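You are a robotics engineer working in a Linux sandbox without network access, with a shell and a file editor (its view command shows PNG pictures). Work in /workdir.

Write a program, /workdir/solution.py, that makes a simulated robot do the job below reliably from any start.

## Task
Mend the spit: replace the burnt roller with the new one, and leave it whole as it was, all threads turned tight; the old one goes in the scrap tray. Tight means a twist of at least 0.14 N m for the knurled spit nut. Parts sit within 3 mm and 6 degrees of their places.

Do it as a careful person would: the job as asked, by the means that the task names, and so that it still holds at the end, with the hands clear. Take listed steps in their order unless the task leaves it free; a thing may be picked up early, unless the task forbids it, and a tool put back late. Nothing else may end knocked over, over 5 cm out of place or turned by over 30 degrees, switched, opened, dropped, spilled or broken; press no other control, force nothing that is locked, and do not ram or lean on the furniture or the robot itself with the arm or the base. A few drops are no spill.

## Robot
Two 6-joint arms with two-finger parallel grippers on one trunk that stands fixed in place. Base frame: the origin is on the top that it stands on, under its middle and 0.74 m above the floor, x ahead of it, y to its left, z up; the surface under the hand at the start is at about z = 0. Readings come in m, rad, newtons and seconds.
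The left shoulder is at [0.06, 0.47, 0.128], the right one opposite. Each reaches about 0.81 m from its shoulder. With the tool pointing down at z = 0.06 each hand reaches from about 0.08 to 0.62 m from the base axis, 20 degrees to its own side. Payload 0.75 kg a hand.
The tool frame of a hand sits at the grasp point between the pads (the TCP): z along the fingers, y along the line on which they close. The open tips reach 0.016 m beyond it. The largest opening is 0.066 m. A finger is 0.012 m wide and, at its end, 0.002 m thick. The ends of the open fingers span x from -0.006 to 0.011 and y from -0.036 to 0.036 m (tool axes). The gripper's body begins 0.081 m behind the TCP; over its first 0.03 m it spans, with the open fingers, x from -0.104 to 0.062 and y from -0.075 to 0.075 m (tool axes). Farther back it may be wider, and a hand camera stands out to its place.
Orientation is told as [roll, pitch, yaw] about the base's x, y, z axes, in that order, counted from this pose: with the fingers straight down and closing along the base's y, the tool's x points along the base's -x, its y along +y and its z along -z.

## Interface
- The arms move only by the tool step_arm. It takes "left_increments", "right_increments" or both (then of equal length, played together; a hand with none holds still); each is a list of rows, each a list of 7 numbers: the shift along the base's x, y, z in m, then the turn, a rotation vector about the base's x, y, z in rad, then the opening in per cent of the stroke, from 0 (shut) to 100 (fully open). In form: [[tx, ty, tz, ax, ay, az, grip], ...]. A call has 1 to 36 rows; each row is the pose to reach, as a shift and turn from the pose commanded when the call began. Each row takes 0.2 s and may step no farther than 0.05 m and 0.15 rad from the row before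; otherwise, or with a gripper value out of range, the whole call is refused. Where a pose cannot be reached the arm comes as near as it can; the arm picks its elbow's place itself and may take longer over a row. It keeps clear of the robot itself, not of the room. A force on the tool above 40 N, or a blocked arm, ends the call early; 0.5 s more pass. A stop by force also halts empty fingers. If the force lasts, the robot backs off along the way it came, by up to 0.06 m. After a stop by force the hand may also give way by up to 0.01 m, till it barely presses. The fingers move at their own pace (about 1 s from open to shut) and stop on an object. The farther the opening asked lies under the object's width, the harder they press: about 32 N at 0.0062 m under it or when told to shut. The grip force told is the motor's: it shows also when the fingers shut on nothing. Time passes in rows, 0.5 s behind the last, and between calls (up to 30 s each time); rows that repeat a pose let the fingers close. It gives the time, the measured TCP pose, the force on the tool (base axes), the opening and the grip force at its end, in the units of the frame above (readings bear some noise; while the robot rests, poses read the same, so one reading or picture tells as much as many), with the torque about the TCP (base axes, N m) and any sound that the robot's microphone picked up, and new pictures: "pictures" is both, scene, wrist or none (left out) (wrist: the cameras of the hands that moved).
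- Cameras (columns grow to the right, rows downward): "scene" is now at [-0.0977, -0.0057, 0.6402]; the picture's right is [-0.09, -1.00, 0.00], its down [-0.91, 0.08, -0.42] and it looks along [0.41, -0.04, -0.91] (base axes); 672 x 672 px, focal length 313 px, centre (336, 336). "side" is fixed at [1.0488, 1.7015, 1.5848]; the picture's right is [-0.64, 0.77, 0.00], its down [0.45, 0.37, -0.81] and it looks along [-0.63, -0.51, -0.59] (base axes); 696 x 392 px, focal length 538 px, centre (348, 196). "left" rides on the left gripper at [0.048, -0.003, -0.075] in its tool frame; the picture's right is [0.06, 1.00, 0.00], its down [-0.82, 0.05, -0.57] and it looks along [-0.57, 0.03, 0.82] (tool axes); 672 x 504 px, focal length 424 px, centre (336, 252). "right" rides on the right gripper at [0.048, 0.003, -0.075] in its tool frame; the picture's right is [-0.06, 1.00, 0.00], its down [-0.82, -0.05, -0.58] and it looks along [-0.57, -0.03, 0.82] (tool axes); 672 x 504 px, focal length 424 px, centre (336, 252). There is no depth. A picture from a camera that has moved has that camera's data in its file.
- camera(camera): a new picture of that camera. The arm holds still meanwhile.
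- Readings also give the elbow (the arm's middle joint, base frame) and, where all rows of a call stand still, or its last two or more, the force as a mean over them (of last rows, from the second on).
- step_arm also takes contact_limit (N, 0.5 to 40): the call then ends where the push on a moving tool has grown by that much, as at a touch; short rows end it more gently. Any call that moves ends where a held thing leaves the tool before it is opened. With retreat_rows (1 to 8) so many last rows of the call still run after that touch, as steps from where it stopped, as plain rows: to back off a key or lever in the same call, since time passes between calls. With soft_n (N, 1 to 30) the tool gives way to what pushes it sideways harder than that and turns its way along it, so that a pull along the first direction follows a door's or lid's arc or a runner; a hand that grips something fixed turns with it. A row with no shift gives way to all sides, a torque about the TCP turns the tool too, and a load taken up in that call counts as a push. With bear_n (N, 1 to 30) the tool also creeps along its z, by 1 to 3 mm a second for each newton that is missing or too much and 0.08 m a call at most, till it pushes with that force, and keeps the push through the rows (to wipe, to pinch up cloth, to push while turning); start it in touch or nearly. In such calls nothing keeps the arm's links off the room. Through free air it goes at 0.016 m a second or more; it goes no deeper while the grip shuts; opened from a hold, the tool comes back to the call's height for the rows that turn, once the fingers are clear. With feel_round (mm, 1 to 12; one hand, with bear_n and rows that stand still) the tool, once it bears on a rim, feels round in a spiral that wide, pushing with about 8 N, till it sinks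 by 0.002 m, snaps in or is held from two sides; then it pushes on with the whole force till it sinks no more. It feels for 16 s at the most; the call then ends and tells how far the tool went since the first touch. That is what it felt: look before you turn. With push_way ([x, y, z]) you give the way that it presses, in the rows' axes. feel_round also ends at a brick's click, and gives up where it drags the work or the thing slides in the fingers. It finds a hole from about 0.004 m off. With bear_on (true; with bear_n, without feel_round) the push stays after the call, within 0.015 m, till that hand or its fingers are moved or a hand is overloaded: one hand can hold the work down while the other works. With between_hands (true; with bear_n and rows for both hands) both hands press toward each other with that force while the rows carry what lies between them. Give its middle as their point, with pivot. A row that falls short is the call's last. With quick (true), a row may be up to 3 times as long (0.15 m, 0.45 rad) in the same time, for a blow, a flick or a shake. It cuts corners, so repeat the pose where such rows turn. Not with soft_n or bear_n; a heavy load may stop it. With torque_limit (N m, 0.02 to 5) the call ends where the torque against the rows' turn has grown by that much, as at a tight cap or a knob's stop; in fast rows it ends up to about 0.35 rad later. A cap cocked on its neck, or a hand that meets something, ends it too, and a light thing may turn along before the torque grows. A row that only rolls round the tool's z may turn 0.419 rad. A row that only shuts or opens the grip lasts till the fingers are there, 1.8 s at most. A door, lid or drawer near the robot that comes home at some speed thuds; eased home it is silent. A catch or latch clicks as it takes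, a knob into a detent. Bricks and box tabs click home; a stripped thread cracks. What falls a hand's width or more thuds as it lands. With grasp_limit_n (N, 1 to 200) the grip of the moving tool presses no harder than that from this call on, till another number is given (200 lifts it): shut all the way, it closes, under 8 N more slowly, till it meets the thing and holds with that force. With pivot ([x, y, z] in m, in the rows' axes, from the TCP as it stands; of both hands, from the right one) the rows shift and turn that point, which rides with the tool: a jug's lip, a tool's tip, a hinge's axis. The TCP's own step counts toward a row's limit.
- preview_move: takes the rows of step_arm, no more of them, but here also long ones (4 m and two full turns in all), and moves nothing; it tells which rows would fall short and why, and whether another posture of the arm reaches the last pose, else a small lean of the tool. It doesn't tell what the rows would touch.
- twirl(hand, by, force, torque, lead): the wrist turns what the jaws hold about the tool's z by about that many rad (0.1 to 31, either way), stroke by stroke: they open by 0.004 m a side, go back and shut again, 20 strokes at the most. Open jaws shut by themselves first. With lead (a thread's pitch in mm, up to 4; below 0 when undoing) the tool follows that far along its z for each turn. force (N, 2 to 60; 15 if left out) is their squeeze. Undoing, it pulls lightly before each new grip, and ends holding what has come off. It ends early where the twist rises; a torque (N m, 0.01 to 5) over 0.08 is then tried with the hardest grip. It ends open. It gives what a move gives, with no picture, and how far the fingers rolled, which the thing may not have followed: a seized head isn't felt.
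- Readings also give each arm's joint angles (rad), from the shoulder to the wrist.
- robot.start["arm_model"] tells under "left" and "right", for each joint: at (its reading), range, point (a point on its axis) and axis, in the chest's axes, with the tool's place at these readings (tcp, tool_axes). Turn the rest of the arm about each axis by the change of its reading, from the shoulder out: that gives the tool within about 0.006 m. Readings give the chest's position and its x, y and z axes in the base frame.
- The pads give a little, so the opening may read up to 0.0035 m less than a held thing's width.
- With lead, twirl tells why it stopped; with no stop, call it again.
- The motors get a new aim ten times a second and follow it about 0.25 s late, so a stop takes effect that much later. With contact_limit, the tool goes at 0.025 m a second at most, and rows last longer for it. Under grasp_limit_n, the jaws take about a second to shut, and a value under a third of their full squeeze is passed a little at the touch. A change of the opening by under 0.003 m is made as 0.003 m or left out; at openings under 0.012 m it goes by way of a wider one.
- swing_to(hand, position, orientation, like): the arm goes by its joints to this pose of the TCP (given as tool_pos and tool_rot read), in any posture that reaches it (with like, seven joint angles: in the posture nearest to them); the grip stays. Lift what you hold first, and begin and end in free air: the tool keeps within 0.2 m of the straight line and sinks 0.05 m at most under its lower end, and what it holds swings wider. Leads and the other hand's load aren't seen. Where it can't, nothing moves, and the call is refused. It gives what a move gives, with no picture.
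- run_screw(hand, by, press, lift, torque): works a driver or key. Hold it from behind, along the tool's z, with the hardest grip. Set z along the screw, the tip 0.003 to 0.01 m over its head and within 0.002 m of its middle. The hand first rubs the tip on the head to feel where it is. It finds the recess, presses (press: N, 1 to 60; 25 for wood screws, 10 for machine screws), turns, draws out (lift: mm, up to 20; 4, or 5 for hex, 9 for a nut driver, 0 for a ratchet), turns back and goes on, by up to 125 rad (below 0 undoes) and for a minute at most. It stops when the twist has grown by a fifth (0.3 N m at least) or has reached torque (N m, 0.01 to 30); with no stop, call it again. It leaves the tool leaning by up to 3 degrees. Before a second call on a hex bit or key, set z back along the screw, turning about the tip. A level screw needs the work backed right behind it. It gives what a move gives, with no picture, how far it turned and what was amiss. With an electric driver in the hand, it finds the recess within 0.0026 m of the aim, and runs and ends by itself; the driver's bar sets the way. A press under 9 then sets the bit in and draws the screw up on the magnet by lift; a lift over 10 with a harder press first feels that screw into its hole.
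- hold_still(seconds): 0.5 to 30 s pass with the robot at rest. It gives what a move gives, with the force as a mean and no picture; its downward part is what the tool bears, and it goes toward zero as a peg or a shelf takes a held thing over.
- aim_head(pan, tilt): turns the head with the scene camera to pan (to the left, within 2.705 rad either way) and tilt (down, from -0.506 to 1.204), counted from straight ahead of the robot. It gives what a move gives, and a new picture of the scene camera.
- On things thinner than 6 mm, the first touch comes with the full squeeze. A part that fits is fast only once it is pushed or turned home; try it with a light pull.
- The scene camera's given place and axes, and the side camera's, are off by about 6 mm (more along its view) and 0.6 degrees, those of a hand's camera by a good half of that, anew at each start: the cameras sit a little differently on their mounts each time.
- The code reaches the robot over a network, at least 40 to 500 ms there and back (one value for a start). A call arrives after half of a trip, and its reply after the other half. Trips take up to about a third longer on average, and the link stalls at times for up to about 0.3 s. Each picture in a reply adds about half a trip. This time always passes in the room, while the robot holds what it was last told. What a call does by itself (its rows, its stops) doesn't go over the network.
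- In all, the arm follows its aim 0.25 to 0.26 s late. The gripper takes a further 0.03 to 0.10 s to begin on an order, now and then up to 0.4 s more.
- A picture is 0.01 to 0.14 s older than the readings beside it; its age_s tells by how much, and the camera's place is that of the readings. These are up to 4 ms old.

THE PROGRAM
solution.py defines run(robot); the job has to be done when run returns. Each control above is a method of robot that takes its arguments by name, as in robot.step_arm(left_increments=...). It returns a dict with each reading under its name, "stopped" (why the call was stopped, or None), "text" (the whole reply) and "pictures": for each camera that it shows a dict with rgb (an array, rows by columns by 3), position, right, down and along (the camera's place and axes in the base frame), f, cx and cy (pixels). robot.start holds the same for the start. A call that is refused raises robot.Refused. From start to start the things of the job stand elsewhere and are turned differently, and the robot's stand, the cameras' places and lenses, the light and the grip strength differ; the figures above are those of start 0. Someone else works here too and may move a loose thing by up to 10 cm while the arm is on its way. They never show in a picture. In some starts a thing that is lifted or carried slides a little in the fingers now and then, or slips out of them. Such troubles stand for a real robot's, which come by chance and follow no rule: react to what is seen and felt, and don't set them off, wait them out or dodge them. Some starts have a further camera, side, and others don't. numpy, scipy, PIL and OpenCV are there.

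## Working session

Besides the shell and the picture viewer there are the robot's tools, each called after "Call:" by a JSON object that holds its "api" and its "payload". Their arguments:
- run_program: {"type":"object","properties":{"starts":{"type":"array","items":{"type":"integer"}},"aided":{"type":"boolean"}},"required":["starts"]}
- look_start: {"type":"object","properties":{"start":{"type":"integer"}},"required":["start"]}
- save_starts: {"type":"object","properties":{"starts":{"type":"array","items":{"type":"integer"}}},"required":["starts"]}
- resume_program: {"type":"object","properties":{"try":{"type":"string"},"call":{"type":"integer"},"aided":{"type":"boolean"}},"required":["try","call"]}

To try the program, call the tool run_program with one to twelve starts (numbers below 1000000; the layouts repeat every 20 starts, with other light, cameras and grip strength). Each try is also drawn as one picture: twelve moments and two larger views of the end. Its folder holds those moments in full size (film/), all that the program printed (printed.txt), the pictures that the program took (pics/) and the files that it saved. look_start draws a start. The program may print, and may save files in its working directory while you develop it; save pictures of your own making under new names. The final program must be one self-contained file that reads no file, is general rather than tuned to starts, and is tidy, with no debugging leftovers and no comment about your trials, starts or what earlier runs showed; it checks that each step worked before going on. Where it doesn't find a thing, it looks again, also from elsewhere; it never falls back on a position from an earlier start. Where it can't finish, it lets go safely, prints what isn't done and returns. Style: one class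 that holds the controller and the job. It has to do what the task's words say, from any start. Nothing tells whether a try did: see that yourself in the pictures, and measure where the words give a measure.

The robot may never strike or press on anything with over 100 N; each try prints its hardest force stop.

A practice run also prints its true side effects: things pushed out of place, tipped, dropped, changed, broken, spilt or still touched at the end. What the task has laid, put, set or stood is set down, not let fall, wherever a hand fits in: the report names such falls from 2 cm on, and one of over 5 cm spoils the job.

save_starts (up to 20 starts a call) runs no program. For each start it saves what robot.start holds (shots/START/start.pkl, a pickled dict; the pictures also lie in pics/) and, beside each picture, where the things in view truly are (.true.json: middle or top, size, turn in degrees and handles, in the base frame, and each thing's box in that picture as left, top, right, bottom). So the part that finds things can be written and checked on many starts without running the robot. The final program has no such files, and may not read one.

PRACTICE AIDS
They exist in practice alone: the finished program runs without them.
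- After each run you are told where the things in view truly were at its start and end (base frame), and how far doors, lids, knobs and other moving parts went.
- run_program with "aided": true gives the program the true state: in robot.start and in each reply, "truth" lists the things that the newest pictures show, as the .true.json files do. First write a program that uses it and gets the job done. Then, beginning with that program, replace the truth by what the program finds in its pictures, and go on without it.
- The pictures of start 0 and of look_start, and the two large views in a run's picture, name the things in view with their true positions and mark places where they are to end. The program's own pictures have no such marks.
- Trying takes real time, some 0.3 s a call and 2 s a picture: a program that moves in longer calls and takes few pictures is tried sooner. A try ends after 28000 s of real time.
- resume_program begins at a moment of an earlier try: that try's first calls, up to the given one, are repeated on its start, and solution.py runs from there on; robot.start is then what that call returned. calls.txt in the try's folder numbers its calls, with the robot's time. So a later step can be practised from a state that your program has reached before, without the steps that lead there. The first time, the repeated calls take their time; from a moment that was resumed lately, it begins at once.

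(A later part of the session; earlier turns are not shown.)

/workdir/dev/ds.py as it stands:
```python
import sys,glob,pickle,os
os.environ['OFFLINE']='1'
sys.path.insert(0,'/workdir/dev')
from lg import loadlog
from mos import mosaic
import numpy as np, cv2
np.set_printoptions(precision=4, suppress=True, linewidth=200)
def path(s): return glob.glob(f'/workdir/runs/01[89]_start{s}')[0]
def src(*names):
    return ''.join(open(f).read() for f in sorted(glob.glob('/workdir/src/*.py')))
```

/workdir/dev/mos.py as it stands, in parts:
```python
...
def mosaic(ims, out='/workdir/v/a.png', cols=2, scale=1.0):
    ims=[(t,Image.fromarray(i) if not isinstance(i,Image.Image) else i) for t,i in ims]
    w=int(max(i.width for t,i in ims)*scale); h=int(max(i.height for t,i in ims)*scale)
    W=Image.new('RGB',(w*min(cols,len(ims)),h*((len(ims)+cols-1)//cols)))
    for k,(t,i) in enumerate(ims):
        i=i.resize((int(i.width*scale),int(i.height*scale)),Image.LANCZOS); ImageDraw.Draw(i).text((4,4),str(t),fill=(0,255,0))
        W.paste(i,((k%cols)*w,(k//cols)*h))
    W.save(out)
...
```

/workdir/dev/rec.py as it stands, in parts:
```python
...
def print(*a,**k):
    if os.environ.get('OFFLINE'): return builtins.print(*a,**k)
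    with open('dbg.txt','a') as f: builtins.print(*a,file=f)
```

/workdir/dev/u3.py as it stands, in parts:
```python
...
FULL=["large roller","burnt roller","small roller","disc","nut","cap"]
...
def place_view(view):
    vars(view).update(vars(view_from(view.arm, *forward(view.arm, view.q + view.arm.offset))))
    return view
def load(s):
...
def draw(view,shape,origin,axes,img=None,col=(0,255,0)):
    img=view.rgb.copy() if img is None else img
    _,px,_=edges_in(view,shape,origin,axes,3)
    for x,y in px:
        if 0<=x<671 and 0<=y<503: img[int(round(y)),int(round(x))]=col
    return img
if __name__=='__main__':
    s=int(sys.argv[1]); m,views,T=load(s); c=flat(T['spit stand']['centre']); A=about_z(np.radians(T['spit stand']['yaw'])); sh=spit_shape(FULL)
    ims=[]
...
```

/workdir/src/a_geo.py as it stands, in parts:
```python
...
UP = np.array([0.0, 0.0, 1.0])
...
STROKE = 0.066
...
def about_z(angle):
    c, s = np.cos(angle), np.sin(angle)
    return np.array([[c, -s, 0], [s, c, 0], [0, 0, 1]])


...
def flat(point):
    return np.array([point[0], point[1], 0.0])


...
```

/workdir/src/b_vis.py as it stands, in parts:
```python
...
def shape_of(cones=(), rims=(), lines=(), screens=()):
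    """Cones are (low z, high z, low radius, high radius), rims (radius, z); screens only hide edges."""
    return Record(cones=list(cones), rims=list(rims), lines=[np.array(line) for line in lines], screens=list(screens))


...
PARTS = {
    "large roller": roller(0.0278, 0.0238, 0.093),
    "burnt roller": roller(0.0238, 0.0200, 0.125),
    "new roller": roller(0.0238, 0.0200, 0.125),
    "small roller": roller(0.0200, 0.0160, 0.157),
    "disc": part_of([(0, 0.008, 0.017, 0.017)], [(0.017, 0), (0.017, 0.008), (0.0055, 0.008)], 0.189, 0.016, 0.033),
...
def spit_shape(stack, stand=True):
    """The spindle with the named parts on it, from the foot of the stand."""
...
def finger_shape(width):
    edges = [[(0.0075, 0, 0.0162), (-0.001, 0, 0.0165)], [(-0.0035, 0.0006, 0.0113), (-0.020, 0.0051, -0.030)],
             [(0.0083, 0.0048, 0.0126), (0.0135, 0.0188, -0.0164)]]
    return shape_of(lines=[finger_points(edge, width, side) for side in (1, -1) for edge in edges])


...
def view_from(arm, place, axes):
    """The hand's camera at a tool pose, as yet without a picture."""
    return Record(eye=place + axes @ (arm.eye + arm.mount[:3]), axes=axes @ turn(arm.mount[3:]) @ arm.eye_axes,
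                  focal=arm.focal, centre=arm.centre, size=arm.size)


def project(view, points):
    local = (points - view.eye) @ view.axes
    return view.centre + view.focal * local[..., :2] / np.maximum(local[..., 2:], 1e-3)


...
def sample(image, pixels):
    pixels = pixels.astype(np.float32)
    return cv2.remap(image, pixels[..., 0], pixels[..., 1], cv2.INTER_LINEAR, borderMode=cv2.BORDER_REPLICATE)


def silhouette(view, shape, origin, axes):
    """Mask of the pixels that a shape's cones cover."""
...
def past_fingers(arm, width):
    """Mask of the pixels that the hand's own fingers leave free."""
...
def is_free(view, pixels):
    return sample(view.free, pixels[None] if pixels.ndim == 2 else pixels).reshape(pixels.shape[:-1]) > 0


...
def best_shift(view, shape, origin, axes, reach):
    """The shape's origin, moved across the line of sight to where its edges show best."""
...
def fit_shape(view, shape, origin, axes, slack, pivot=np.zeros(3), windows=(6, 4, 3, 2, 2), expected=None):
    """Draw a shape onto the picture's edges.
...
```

View /workdir/v/a.png

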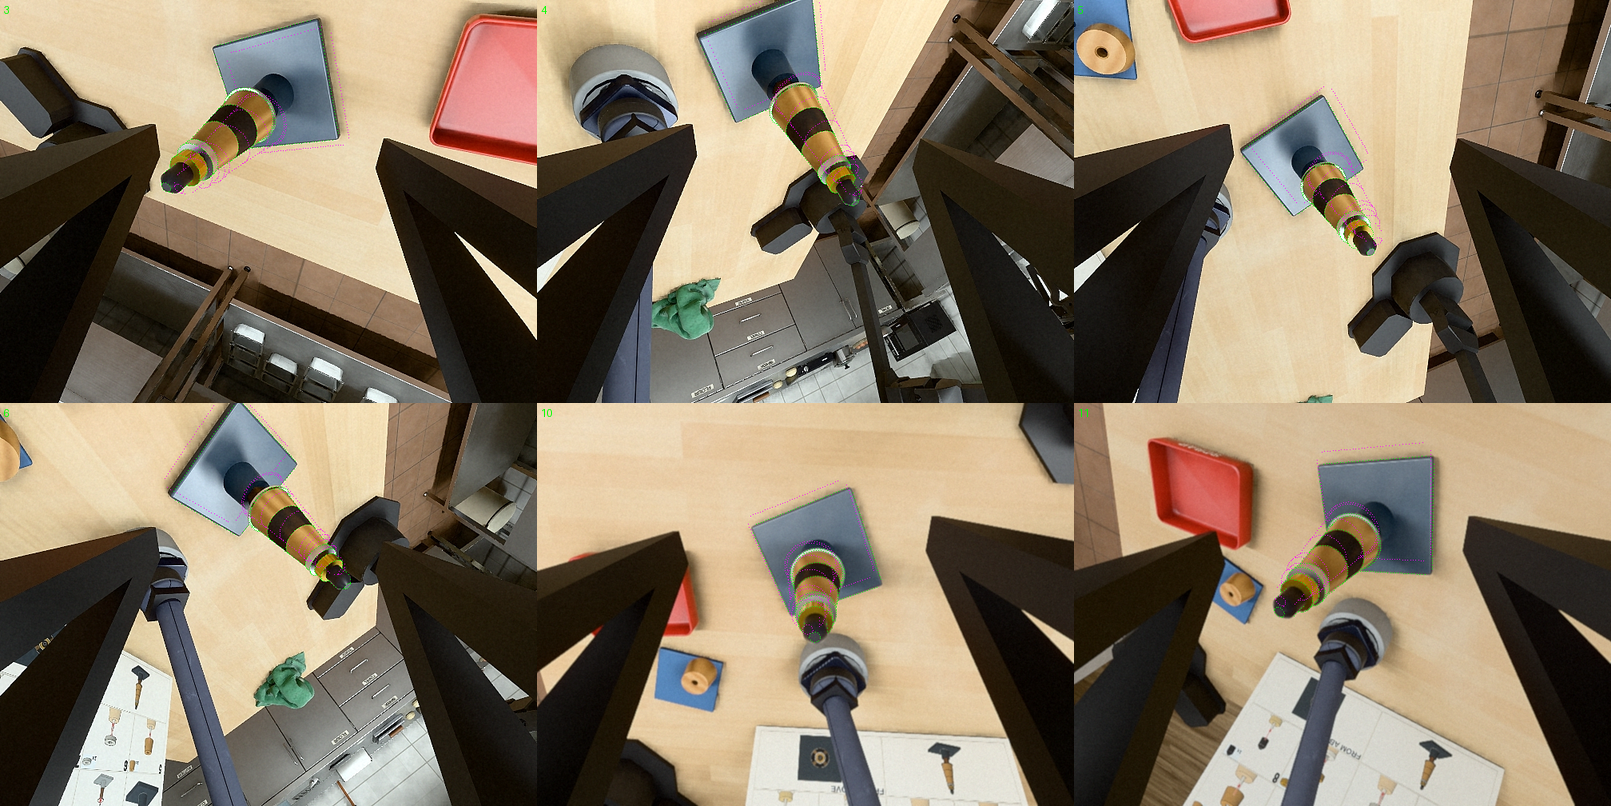

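```bash
cd /workdir/dev && cat > u4.py <<'EOF'
from u3 import *
def finger_fit(arm, views):
    view = view_from(arm, np.zeros(3), np.eye(3))
    view.lab, view.free = np.max([v.lab for v in views], 0) * np.float32([1, 0, 0]), np.ones(arm.size, np.uint8)
    shape = finger_shape(views[0].width)
    origin = best_shift(view, shape, np.zeros(3), np.eye(3), 36)
    return view, fit_shape(view, shape, origin, np.eye(3), [0.004] * 3 + [0.01] * 3, arm.eye, windows=(9, 6, 4, 3, 2), expected=(np.zeros(3), np.eye(3)))
def misses(view, fit, origin, axes, worth):
    miss = ((fit.targets - project(view, fit.points @ axes.T + origin)) * fit.normals).sum(1)
    return miss * np.sqrt(fit.weights * worth / len(miss))
def bundle(m, pairs, fingers, spit):
    def res(x):
        for arm, part in zip(m.arms, x[:24].reshape(2, 12)): arm.offset, arm.mount = part[:6], part[6:]
        o, A = flat(x[24:26]), about_z(x[26])
        out = [misses(place_view(v), f, o, A, 30) for v, f in pairs]
        out += [misses(view_from(arm, np.zeros(3), np.eye(3)), f, np.zeros(3), np.eye(3), 20) for arm, f in zip(m.arms, fingers)]
        return np.concatenate(out + [x[:24] / np.tile([0.04] * 6 + [0.003] * 3 + [0.006] * 3, 2)])
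    x0 = np.concatenate([np.r_[a.offset, a.mount] for a in m.arms] + [spit])
    r = least_squares(res, x0, method='lm'); res(r.x)
    return r.x[24:]
if __name__=='__main__':
  ims=[]; OUT={}
  for s in range(int(sys.argv[1]),int(sys.argv[2])):
    m,views,T=load(s); c=flat(T['spit stand']['centre']); yaw=np.radians(T['spit stand']['yaw']); A=about_z(yaw); sh=spit_shape(FULL)
    t=time.time()
    fing=[finger_fit(a,[v for v in views if v.arm is a]) for a in m.arms]
    pairs=[(v,fit_shape(v,sh,best_shift(v,sh,c,A,80),A,[.02]*3+[.06]*3,0.1*UP,windows=(9,6,4,3,2,2))) for v in views]
    pairs=[(v,f) for v,f in pairs if f.score>.6 and f.seen>.5]; n0=len(pairs)
    sp=bundle(m,pairs,[f for _,f in fing],np.r_[c[:2],yaw])
    for v in views: place_view(v)
    o,A=flat(sp),about_z(sp[2])
    pairs=[(v,fit_shape(v,sh,o,A,[.004]*3+[.01]*3,0.1*UP)) for v in views]; pairs=[(v,f) for v,f in pairs if f.score>.6 and f.seen>.4]
    sp=bundle(m,pairs,[f for _,f in fing],sp); o,A=flat(sp),about_z(sp[2])
    for v in views: place_view(v)
    rms=[np.sqrt((misses(v,f,o,A,1)**2).sum()) for v,f in pairs]
    print(s,n0,len(pairs),'fing',[round(f.score,2) for _,f in fing],'err',((o-c)*1e3).round(1)[:2],round(np.degrees(sp[2]-yaw),1),'rms',np.round(rms,2),round(time.time()-t,1))
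    for a in m.arms: print('    ',np.degrees(a.offset).round(1),(a.mount[:3]*1e3).round(1),np.degrees(a.mount[3:]).round(2))
    OUT[s]=([(a.offset,a.mount) for a in m.arms],sp)
    for v,f in fing:
        v.rgb=np.repeat((v.lab[...,:1]*2.5).astype(np.uint8),3,2); ims.append((s,draw(v,finger_shape(STROKE),f.origin,f.axes)))
  mosaic(ims[:6],cols=3,scale=.8); pickle.dump(OUT,open(f'cal{sys.argv[1]}.pkl','wb'))
EOF
(OMP_NUM_THREADS=1 python u4.py 110 120 > /tmp/o2 & OMP_NUM_THREADS=1 python u4.py 100 110 > /tmp/o1; wait; cat /tmp/o1 /tmp/o2)
```

```text
100 10 10 fing [np.float64(1.0), np.float64(0.55)] err [-2.8  0.2] 0.3 rms [0.42 0.61 0.42 0.32 0.27 0.39 0.33 0.46 0.31 0.28] 1.7
     [-1.1  0.2  0.4  2.3 -0.4 -1.4] [ 0.5 -0.1 -1.1] [ 0.23  0.04 -0.2 ]
     [ 1.2  0.2  0.2 -2.7 -0.6  0.1] [-5.7 -1.1  4.1] [-0.42 -0.23 -0.35]
101 10 11 fing [np.float64(0.97), np.float64(0.99)] err [ 3.8 -1.4] -0.2 rms [0.26 0.34 0.25 0.3  0.42 0.28 0.38 0.45 0.27 0.4  0.54] 1.6
     [-0.8  0.5 -0.4  1.5 -1.4  0.2] [0.8 0.  0.6] [-0.33  0.25 -0.17]
     [ 1.3  0.4 -0.8 -3.7 -0.8  0.9] [-2.2 -0.9  1.8] [-0.37  0.53  0.32]
102 13 13 fing [np.float64(1.0), np.float64(0.54)] err [0.7 1.8] 0.7 rms [0.36 0.3  0.31 0.5  0.36 0.34 0.26 0.33 0.23 0.38 0.47 0.36 0.24] 1.7
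     [ 0.4  0.1  0.1  1.5  1.9 -2. ] [ 2.1 -2.5  0.2] [ 0.16 -0.08  0.11]
     [-0.5  0.1 -0.3  1.6 -0.2 -1. ] [-0.9  3.2  5. ] [-0.11  0.32  0.18]
103 13 13 fing [np.float64(0.95), np.float64(0.61)] err [ 2.9 -0.2] -0.2 rms [0.6  0.62 0.35 0.43 0.42 0.25 0.23 0.29 0.29 0.34 0.22 0.31 0.23] 2.4
     [ 0.3  0.1 -0.  -0.6 -0.8 -1.1] [ 3.7 -6.8 -2.2] [-0.26  0.4   0.2 ]
     [-0.9  0.   0.2  1.   0.3  2.6] [ 0.4 -2.7  5.4] [0.09 0.37 0.22]
104 11 13 fing [np.float64(0.99), np.float64(0.56)] err [-1.9  3.5] 0.7 rms [0.24 0.61 0.59 0.82 0.36 0.28 0.26 0.53 0.34 0.51 0.51 0.67 0.47] 2.0
     [1.2 0.1 0.1 0.4 3.7 2. ] [ 2.4  0.2 -0.9] [-0.4  -0.05  0.22]
     [ 0.5  0.  -0.2  0.6 -1.  -1.9] [ 0.5 -0.5 -4.5] [-0.07 -0.2  -0.01]
105 12 14 fing [np.float64(1.0), np.float64(0.99)] err [-2.8 -0.8] -0.2 rms [0.56 0.27 0.25 0.63 0.45 0.46 0.26 0.34 0.54 0.67 0.5  0.65 0.42 0.36] 2.2
     [ 0.   0.2  0.2 -0.2  0.7 -3.2] [-0.4 -3.2 -4.1] [0.1  0.11 0.11]
     [-0.5  0.4 -0.5 -0.7  2.8 -0.2] [ 1.   0.4 -0.1] [-0.62 -0.2  -0.01]
106 9 12 fing [np.float64(0.68), np.float64(0.85)] err [5.3 0.4] 1.1 rms [0.34 0.39 0.34 0.3  0.29 0.26 0.27 0.32 0.26 0.34 0.27 0.28] 2.3
     [ 2.8 -0.3  0.4 -2.8  1.5  0.5] [-0.3 -0.9 -5. ] [-0.28 -0.   -0.28]
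     [-1.4  0.4 -0.5  2.   1.1 -0.6] [-3.   2.9 -4.8] [ 0.2   0.01 -0.07]
107 9 13 fing [np.float64(0.95), np.float64(0.99)] err [ 8.2 -0.2] 0.5 rms [0.3  0.22 0.49 0.42 0.28 0.25 0.36 0.39 0.32 0.3  0.3  0.31 0.38] 2.4
     [ 2.6  0.  -0.3 -4.6  0.2 -0.1] [ 0.  -1.1  0.9] [-0.47  0.11  0.23]
     [-1.4  0.1 -0.1  2.6 -0.6  3.6] [ 0.3  2.2 -1.4] [-0.09  0.15  0.01]
108 11 13 fing [np.float64(0.55), np.float64(0.97)] err [8.8 0.8] -0.2 rms [0.33 0.34 0.27 0.31 0.29 0.31 0.39 0.36 0.44 0.68 0.45 0.56 0.44] 2.3
     [ 1.9 -0.1 -0.1 -2.9  0.2 -1. ] [ 5.5  2.1 -1.6] [ 0.25 -0.1   0.04]
     [-1.9 -0.2 -0.3  3.8 -1.3  2.3] [ 3.7 -2.8  3.3] [ 0.14  0.04 -0.05]
109 10 12 fing [np.float64(0.61), np.float64(0.99)] err [-6.4  0.8] -0.5 rms [0.51 0.32 0.5  0.53 0.6  0.47 0.5  0.47 0.52 0.43 0.52 0.43] 2.4
     [-2.   0.6 -0.1  3.7 -0.4  1.1] [-0.6 -2.6  6.3] [ 0.08  0.08 -0.02]
     [ 0.4  0.5 -0.4 -0.6  2.  -5.9] [ 0.6  6.5 -2. ] [ 0.03 -0.21 -0.24]
110 10 10 fing [np.float64(1.0), np.float64(0.58)] err [1.2 0.2] -0.9 rms [0.31 0.49 0.55 0.33 0.31 0.72 0.58 1.05 0.69 0.77] 1.7
     [ 0.5  0.4 -0.9 -1.2  1.1  3.1] [ 0.7  2.1 -2.6] [-0.48 -0.28 -0.57]
     [-0.3 -0.1 -0.6 -0.8  1.2  0. ] [ 3.6 -1.4 -5.7] [-0.08 -0.25  0.3 ]
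111 13 14 fing [np.float64(1.0), np.float64(0.67)] err [ 2.4 -3.4] -0.2 rms [0.32 0.31 0.39 0.44 0.39 0.3  0.27 0.26 0.43 0.47 0.41 0.38 0.3  0.59] 1.6
     [ 1.7 -0.2 -0.2 -3.7  0.7 -2.7] [-0.2  3.2 -2.3] [-0.14  0.19 -0.05]
     [ 0.1  0.4 -0.7 -1.3  0.7 -1.6] [-0.5  1.  -3.5] [-0.02  0.25  0.15]
112 11 12 fing [np.float64(0.99), np.float64(1.0)] err [1.7 2.5] 0.3 rms [0.37 0.35 0.38 0.23 0.26 0.29 0.28 0.22 0.28 0.4  0.3  0.38] 1.6
     [ 0.6  0.1 -0.1  0.3  1.5  2.6] [-1.4  1.4  2.9] [ 0.2   0.14 -0.06]
     [ 1.4  0.4 -0.6 -2.3 -1.8 -1.8] [-1.3 -1.9  0. ] [-0.27  0.04 -0.18]
113 13 13 fing [np.float64(1.0), np.float64(1.0)] err [ 2.7 -2.1] -0.0 rms [0.4  0.37 0.25 0.33 0.31 0.27 0.22 0.38 0.51 0.39 0.56 0.53 0.34] 2.1
     [ 1.1  0.1 -0.3 -2.4 -0.1  2.7] [ 1.4 -4.8 -1. ] [ 0.56 -0.19  0.15]
     [-0.1 -0.3  0.2 -0.6 -0.   2.4] [1.6 1.  0.5] [ 0.02  0.27 -0.19]
114 8 11 fing [np.float64(0.67), np.float64(0.98)] err [ 2.2 -0.2] -0.0 rms [0.24 0.4  0.33 0.23 0.28 0.28 0.24 0.4  0.36 0.46 0.35] 2.1
     [ 1.5 -0.5  0.4 -2.3  1.1 -4.1] [ 4.9 -5.7 -3.2] [-0.09  0.21  0.2 ]
     [-0.5  0.   0.   1.1 -0.5 -0.7] [-1.2 -2.9  1.7] [ 0.12 -0.09  0.28]
115 10 12 fing [np.float64(0.98), np.float64(0.68)] err [ 5.4 -0.3] -0.3 rms [0.44 0.28 0.35 0.37 0.35 0.34 0.38 0.32 0.27 0.29 0.4  0.33] 2.0
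     [ 1.   0.1  0.  -0.  -0.3  0.9] [ 0.5  1.8 -0.4] [-0.36  0.17 -0.31]
     [-2.  -0.3  0.2  2.5  1.7  0.8] [ 0.1 -2.1 -3.5] [-0.09  0.25  0.01]
116 10 11 fing [np.float64(0.98), np.float64(0.56)] err [ 0.6 -0.8] 0.3 rms [0.23 0.25 0.26 0.23 0.25 0.58 0.37 0.43 0.34 0.48 0.48] 2.1
     [ 0.4 -0.   0.  -1.3 -0.4 -3.2] [-3.1  1.3  1.2] [-0.11  0.35  0.24]
     [-0.7  0.6 -0.7  1.   1.6 -1.9] [-4.4 -0.1 -2. ] [0.22 0.34 0.37]
117 11 12 fing [np.float64(1.0), np.float64(0.91)] err [2.  0.8] -0.6 rms [0.24 0.27 0.34 0.38 0.32 0.48 0.41 0.24 0.38 0.45 0.3  0.4 ] 2.2
     [ 0.6 -0.3  0.3 -0.5  0.1  1.1] [ 2.9 -1.9 -0.6] [ 0.1  -0.34  0.05]
     [-1.7  0.2 -0.1  2.   1.3  2.5] [-5.  -0.1  0.4] [-0.14 -0.11  0.4 ]
118 9 10 fing [np.float64(0.95), np.float64(1.0)] err [5.6 0.2] -1.0 rms [0.3  0.34 0.53 0.4  0.5  0.4  0.31 0.35 0.28 0.31] 2.1
     [ 1.1 -0.6 -0.2 -2.8 -0.9 -0.2] [ 0.8 -5.1 -0.1] [ 0.26  0.28 -0.06]
     [-1.1  0.2 -0.6 -0.4  0.9  2.5] [ 2.8 -3.  -1.1] [-0.23  0.14  0.06]
119 13 13 fing [np.float64(0.69), np.float64(1.0)] err [ 7.  -0.7] 1.0 rms [0.8  0.37 0.44 0.49 0.39 0.49 0.67 0.27 0.25 0.29 0.32 0.28 0.26] 2.2
     [ 2.8 -0.3 -0.8 -3.3  2.4  1.3] [ 3.8 -5.   3.2] [0.31 0.05 1.09]
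     [-0.8 -0.1 -0.   1.  -0.7  2.4] [1.8 2.1 2.2] [-0.13 -0.18  0.21]
```

View /workdir/v/a.png

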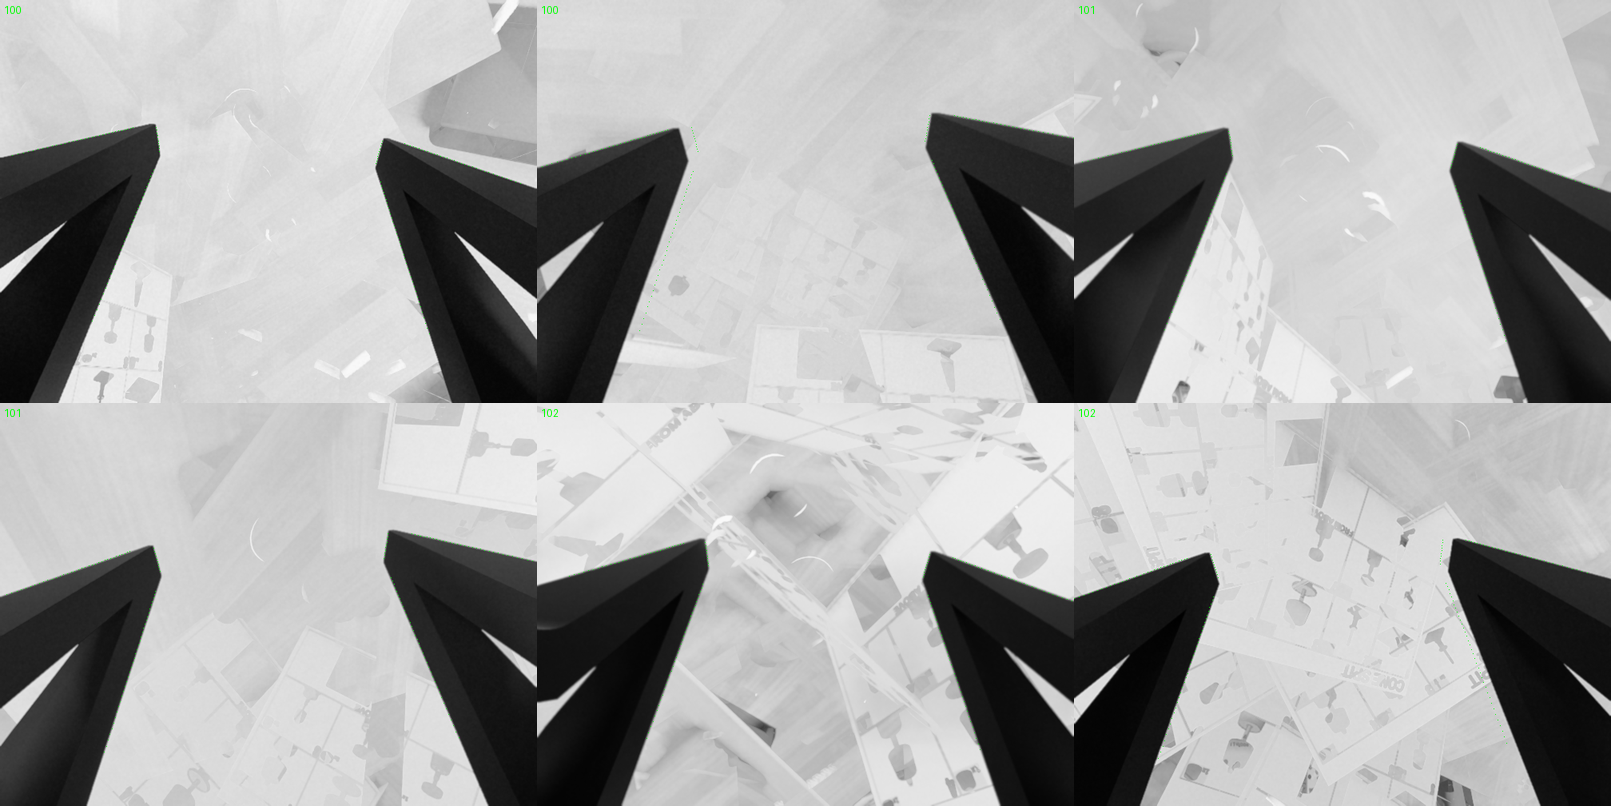

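```bash
cd /workdir/dev && python - <<'EOF'
s=open('u4.py').read()
s=s.replace("""    view.lab, view.free = np.max([v.lab for v in views], 0) * np.float32([1, 0, 0]), np.ones(arm.size, np.uint8)
""","""    light = np.max([v.lab[..., :1] for v in views], 0)
    view.lab = np.clip(light / np.percentile(light, 70), 0.35, 0.75) * np.float32([100, 0, 0])
    view.free = np.ones(arm.size, np.uint8)
""").replace("windows=(9, 6, 4, 3, 2), expected","windows=(30, 20, 12, 6, 3, 2), expected").replace("[round(f.score,2) for _,f in fing]","np.round([f.score for _,f in fing],2)")
open('u4.py','w').write(s)
EOF
(OMP_NUM_THREADS=1 python u4.py 110 120 > /tmp/o2 & OMP_NUM_THREADS=1 python u4.py 100 110 > /tmp/o1; wait; cat /tmp/o1 /tmp/o2 | grep fing | cut -c1-130)
cat > u5.py <<'EOF'
from u3 import *
CAL={**pickle.load(open('cal100.pkl','rb')),**pickle.load(open('cal110.pkl','rb'))}
def loadcal(s):
    m,views,T=load(s); am,sp=CAL[s]
    for a,(o,mt) in zip(m.arms,am): a.offset,a.mount=o,mt
    for v in views: place_view(v); v.free=past_fingers(v.arm,v.width)
    return m,views,T,sp
def table_map(views,f=lambda v:v.rgb):
    g=np.stack(np.meshgrid(np.arange(.6,-.2,-.004),np.arange(.6,-.6,-.004),[0.],indexing='ij'),-1)[:,:,0]
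    out=[]
    for v in views:
        px=project(v,g); ok=is_free(v,px)&(((g-v.eye)@v.axes[:,2])>0.05); im=sample(f(v),px).astype(np.float32); im[~ok]=np.nan; out.append(im)
    return np.array(out)
if __name__=='__main__':
    import warnings; warnings.simplefilter('ignore')
    ims=[]
    for s in range(100,120):
        m,views,T,sp=loadcal(s); M=table_map(views)
        ims.append((s,np.nan_to_num(np.nanmedian(M,0)).astype(np.uint8)))
    mosaic(ims,cols=4,scale=1.4)
EOF
python u5.py
```

```text
100 10 10 fing [1.   0.94] err [-3.2 -0.2] 0.4 rms [0.4  0.63 0.45 0.29 0.28 0.22 0.29 0.31 0.31 0.34] 2.4
101 10 11 fing [0.97 0.99] err [ 3.9 -1.4] -0.2 rms [0.27 0.35 0.25 0.31 0.42 0.27 0.38 0.45 0.27 0.39 0.54] 2.3
102 13 13 fing [0.99 0.96] err [1.3 2. ] 0.7 rms [0.36 0.3  0.31 0.49 0.36 0.34 0.25 0.26 0.23 0.3  0.38 0.31 0.21] 2.3
103 13 13 fing [0.94 0.88] err [ 2.9 -0.2] -0.3 rms [0.6  0.61 0.35 0.43 0.43 0.25 0.23 0.26 0.24 0.32 0.22 0.25 0.22] 2.2
104 11 13 fing [0.99 0.99] err [-2.9  3. ] 0.7 rms [0.25 0.62 0.59 0.84 0.35 0.29 0.26 0.42 0.24 0.32 0.41 0.37 0.37] 1.8
105 12 14 fing [1. 1.] err [-2.8 -0.8] -0.2 rms [0.57 0.27 0.25 0.63 0.44 0.46 0.28 0.35 0.55 0.67 0.5  0.66 0.42 0.36] 1.8
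106 9 12 fing [0.99 0.86] err [5.  0.4] 1.1 rms [0.35 0.34 0.33 0.3  0.28 0.26 0.28 0.36 0.27 0.35 0.27 0.29] 1.7
107 9 13 fing [1. 1.] err [ 8.2 -0.2] 0.5 rms [0.31 0.22 0.51 0.42 0.28 0.25 0.37 0.4  0.33 0.3  0.3  0.31 0.38] 1.7
108 11 13 fing [1.   0.97] err [8.6 1. ] -0.3 rms [0.27 0.32 0.26 0.3  0.27 0.25 0.39 0.36 0.45 0.69 0.45 0.57 0.46] 2.0
109 10 13 fing [0.95 0.99] err [-7.7  1.4] -0.5 rms [0.56 0.41 0.38 0.47 0.46 0.67 0.46 0.5  0.47 0.53 0.47 0.53 0.43] 2.2
110 10 10 fing [1. 1.] err [ 0.3 -0.4] -0.9 rms [0.32 0.5  0.56 0.31 0.3  0.22 0.39 0.24 0.23 0.31] 2.4
111 13 14 fing [1.   0.99] err [ 2.9 -3.1] -0.1 rms [0.33 0.35 0.38 0.47 0.41 0.32 0.27 0.31 0.37 0.38 0.46 0.35 0.31 0.36] 2.3
112 11 12 fing [0.97 1.  ] err [1.8 2.4] 0.3 rms [0.38 0.35 0.38 0.23 0.25 0.29 0.28 0.22 0.28 0.39 0.3  0.37] 2.1
113 13 13 fing [1. 1.] err [ 2.7 -2.2] -0.0 rms [0.4  0.37 0.25 0.32 0.3  0.27 0.22 0.39 0.52 0.39 0.56 0.53 0.35] 2.1
114 8 11 fing [1.   0.98] err [ 2.2 -0.2] -0.0 rms [0.25 0.4  0.33 0.23 0.28 0.3  0.23 0.39 0.37 0.47 0.36] 1.8
115 10 12 fing [0.97 1.  ] err [ 4.6 -0.6] -0.3 rms [0.44 0.28 0.35 0.37 0.35 0.35 0.33 0.3  0.27 0.31 0.38 0.32] 1.7
116 10 11 fing [0.96 0.96] err [ 1.1 -0.6] 0.3 rms [0.23 0.25 0.26 0.23 0.25 0.29 0.52 0.37 0.47 0.48 0.43] 1.7
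117 11 12 fing [1.   0.96] err [2.  0.9] -0.6 rms [0.24 0.27 0.36 0.39 0.32 0.48 0.41 0.24 0.38 0.45 0.3  0.4 ] 1.7
118 9 10 fing [0.97 1.  ] err [5.6 0.2] -1.0 rms [0.29 0.35 0.53 0.4  0.52 0.41 0.31 0.35 0.28 0.31] 2.2
119 13 13 fing [0.93 1.  ] err [ 5.7 -0.1] 1.1 rms [0.34 0.33 0.3  0.32 0.31 0.29 0.27 0.27 0.25 0.27 0.33 0.3  0.27] 2.2
```

View /workdir/v/a.png

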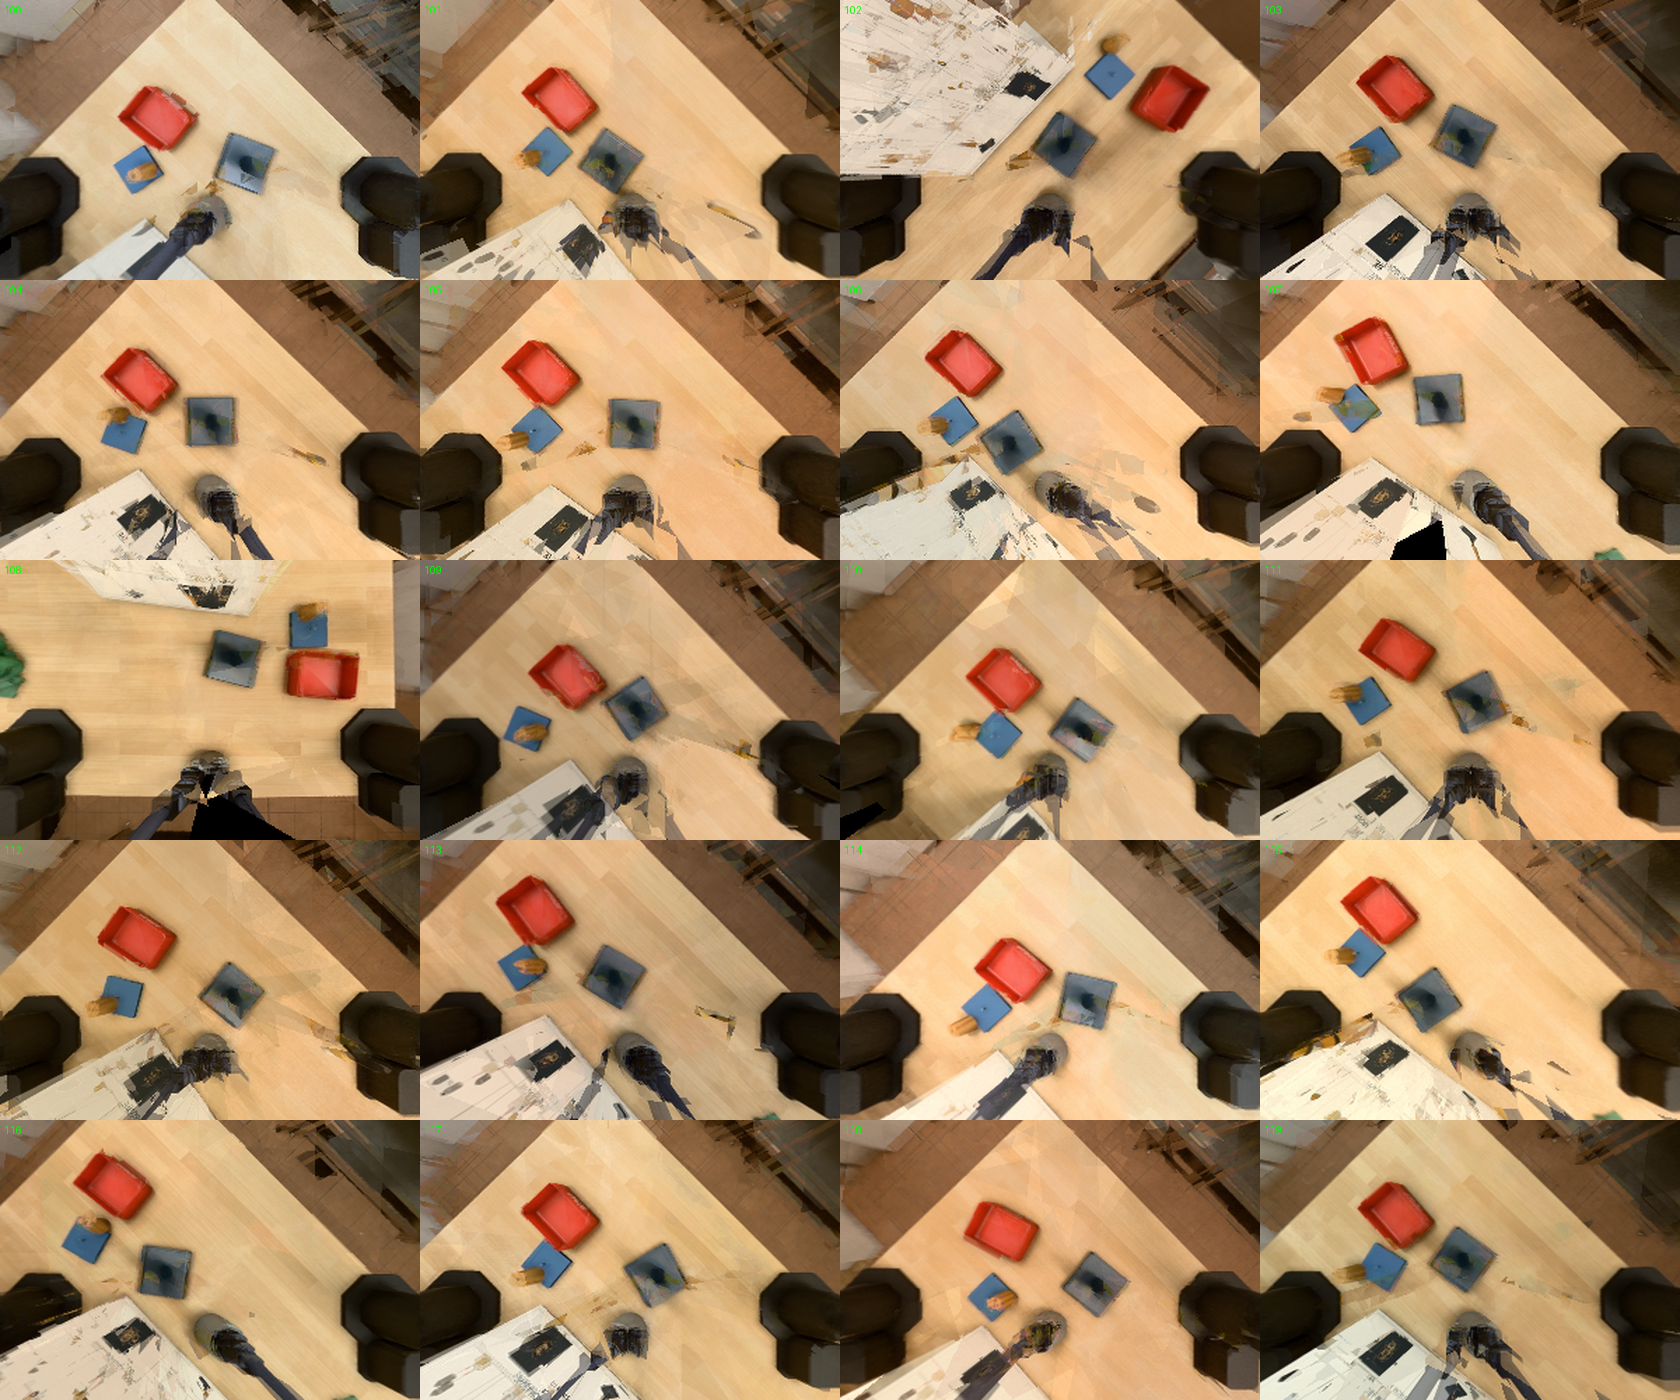

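```bash
cd /workdir/dev && cat > u6.py <<'EOF'
from u5 import *
import warnings; warnings.simplefilter('ignore')
def feat(rgb):
    l=np.log(cv2.GaussianBlur(rgb.astype(np.float32),(0,0),1.0)+8)
    return np.stack([l.mean(-1), l[...,0]-l[...,1], l[...,1]-l[...,2]],-1)
S={}
def add(k,x):
    if len(x): S.setdefault(k,[]).append(x[np.random.permutation(len(x))[:60]])
for s in range(100,120):
    m,views,T,sp=loadcal(s); F=[feat(v.rgb) for v in views]
    for v,f in zip(views,F): v.f=f
    M=table_map(views,lambda v:v.f)
    X,Y=np.meshgrid(np.arange(.6,-.2,-.004),np.arange(.6,-.6,-.004),indexing='ij')
    core=(X>.08)&(X<.35)&(abs(Y)<.33)
    for a in m.arms:
        I=[i for i,v in enumerate(views) if v.arm is a]
        w=np.nanmedian(M[I][:,core].reshape(-1,3),0)
        if s%4==0: print(s,a.name,w.round(2),np.round([np.nanmedian(M[i][core][:,0])-w[0] for i in I],2))
        for i in I:
            v=views[i]; f=v.f-w; o=flat(sp); d=o+[0,0,0]-flat(T['spit stand']['centre'])
            def m_(cones,org,er=2): return cv2.erode(silhouette(v,shape_of(cones),org,np.eye(3)),np.ones((2*er+1,)*2,np.uint8))*v.free>0
            whole=cv2.dilate(silhouette(v,spit_shape(FULL),o,np.eye(3)),np.ones((7,7),np.uint8))>0
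            for k,n in enumerate(FULL):
                p=PARTS[n]; above=sum([silhouette(v,PARTS[x].shape,o+PARTS[x].seat*UP,np.eye(3)) for x in FULL[k+1:]],np.zeros(v.size,np.uint8))>0
                add(n,f[m_(p.shape.cones,o+p.seat*UP,1)&~above])
            add('plate',f[m_([(.0139,.014,.062,.062)],o)&~whole])
            add('tray',f[m_([(.02,.021,.05,.05)],flat(T['cone spit scrap']['top'])+d)&~whole])
            add('new',f[m_([(-.005,.005,.014,.014)],T['new roller']['centre']+d)&~whole])
            x=M[i][core]-w; add('core',x[~np.isnan(x[:,0])])
            if s not in (102,108):
                x=M[i][(X>.47)&(abs(Y)>.3)]-w; add('floor',x[~np.isnan(x[:,0])])
                x=M[i][(X<-.12)&(Y>.15)&(Y<.27)]-w; add('leaf',x[~np.isnan(x[:,0])])
                x=M[i][(X>.3)&(X<.45)&(Y>-.05)&(Y<.05)]-w; add('wood',x[~np.isnan(x[:,0])])
            if s==102: x=M[i][(X>.3)&(X<.5)&(Y>.2)&(Y<.4)]-w; add('leaf2',x[~np.isnan(x[:,0])])
S={k:np.concatenate(x) for k,x in S.items()}; pickle.dump(S,open('col.pkl','wb'))
for k,x in S.items(): print(f'{k:14}',*[np.percentile(x[:,j],[3,15,50,85,97]).round(2) for j in range(3)])
EOF
python u6.py
```

```text
100 left [5.32 0.09 0.19] [-0.01 -0.02 -0.   -0.01  0.02  0.02  0.02]
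100 right [5.23 0.13 0.21] [ 0.06  0.06  0.04  0.05 -0.1  -0.1  -0.04]
104 left [5.2  0.2  0.31] [-0.12 -0.04  0.04  0.04  0.   -0.01  0.04]
104 right [5.05 0.2  0.31] [ 0.14  0.13 -0.36  0.06 -0.23  0.01 -0.31]
108 left [5.16 0.22 0.34] [ 0.1   0.01 -0.04 -0.13  0.06 -0.08  0.01]
108 right [5.19 0.19 0.33] [ 0.04  0.04  0.05 -0.01  0.01 -0.08 -0.02]
112 left [5.21 0.22 0.34] [-0.   -0.03  0.11 -0.06  0.04  0.07  0.01]
112 right [5.02 0.22 0.38] [ 0.01  0.05 -0.03 -0.02 -0.18  0.04  0.01]
116 left [5.19 0.16 0.31] [ 0.    0.09 -0.01 -0.03 -0.    0.01 -0.05]
116 right [5.11 0.22 0.34] [ 0.16  0.07  0.03 -0.02 -0.09 -0.21 -0.1 ]
plate          [-1.25 -0.94 -0.55 -0.15  0.07] [-0.41 -0.34 -0.26 -0.19 -0.17] [-0.43 -0.39 -0.33 -0.28 -0.24]
tray           [-0.77 -0.54 -0.35 -0.2  -0.07] [0.33 0.47 0.66 0.87 0.99] [-0.2  -0.17 -0.1   0.05  0.2 ]
core           [-1.62 -0.68 -0.    0.11  0.21] [-0.45 -0.16 -0.    0.12  0.85] [-0.44 -0.23 -0.    0.08  0.77]
floor          [-2.24 -1.37 -0.5  -0.15  0.12] [-0.1  -0.08  0.07  0.16  0.33] [-0.21 -0.14  0.01  0.29  0.62]
wood           [-0.04  0.02  0.09  0.17  0.25] [-0.07 -0.03 -0.01  0.01  0.02] [-0.07 -0.04 -0.02  0.01  0.04]
large roller   [-1.01 -0.85 -0.61 -0.42 -0.28] [0.09 0.15 0.19 0.23 0.26] [0.17 0.42 0.6  0.81 0.95]
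burnt roller   [-2.15 -2.   -1.76 -1.49 -1.05] [0.08 0.12 0.19 0.26 0.32] [0.1  0.25 0.42 0.61 0.77]
small roller   [-1.06 -0.88 -0.69 -0.48 -0.33] [0.14 0.17 0.21 0.24 0.26] [0.32 0.48 0.67 0.85 0.98]
disc           [-1.74 -1.13 -0.4  -0.19  0.23] [-0.15 -0.07  0.02  0.12  0.23] [-0.23 -0.1   0.06  0.3   1.02]
nut            [-1.7  -1.33 -1.04 -0.62  0.06] [-0.02  0.09  0.18  0.24  0.31] [0.03 0.74 1.49 1.94 2.13]
cap            [-2.07 -1.88 -1.58 -1.06 -0.53] [-0.12 -0.03  0.11  0.2   0.29] [-0.25 -0.16  0.18  0.6   0.96]
new            [-1.1  -0.73 -0.35 -0.11 -0.01] [0.08 0.11 0.15 0.22 0.26] [0.11 0.18 0.35 0.66 0.86]
leaf           [-1.17 -0.77  0.18  0.31  0.4 ] [-0.22 -0.17 -0.13 -0.11 -0.03] [-0.38 -0.23 -0.2  -0.15 -0.03]
leaf2          [-1.66 -1.04  0.27  0.35  0.47] [-0.13 -0.12 -0.11  0.13  0.3 ] [-0.2  -0.19 -0.19  0.42  0.87]
```

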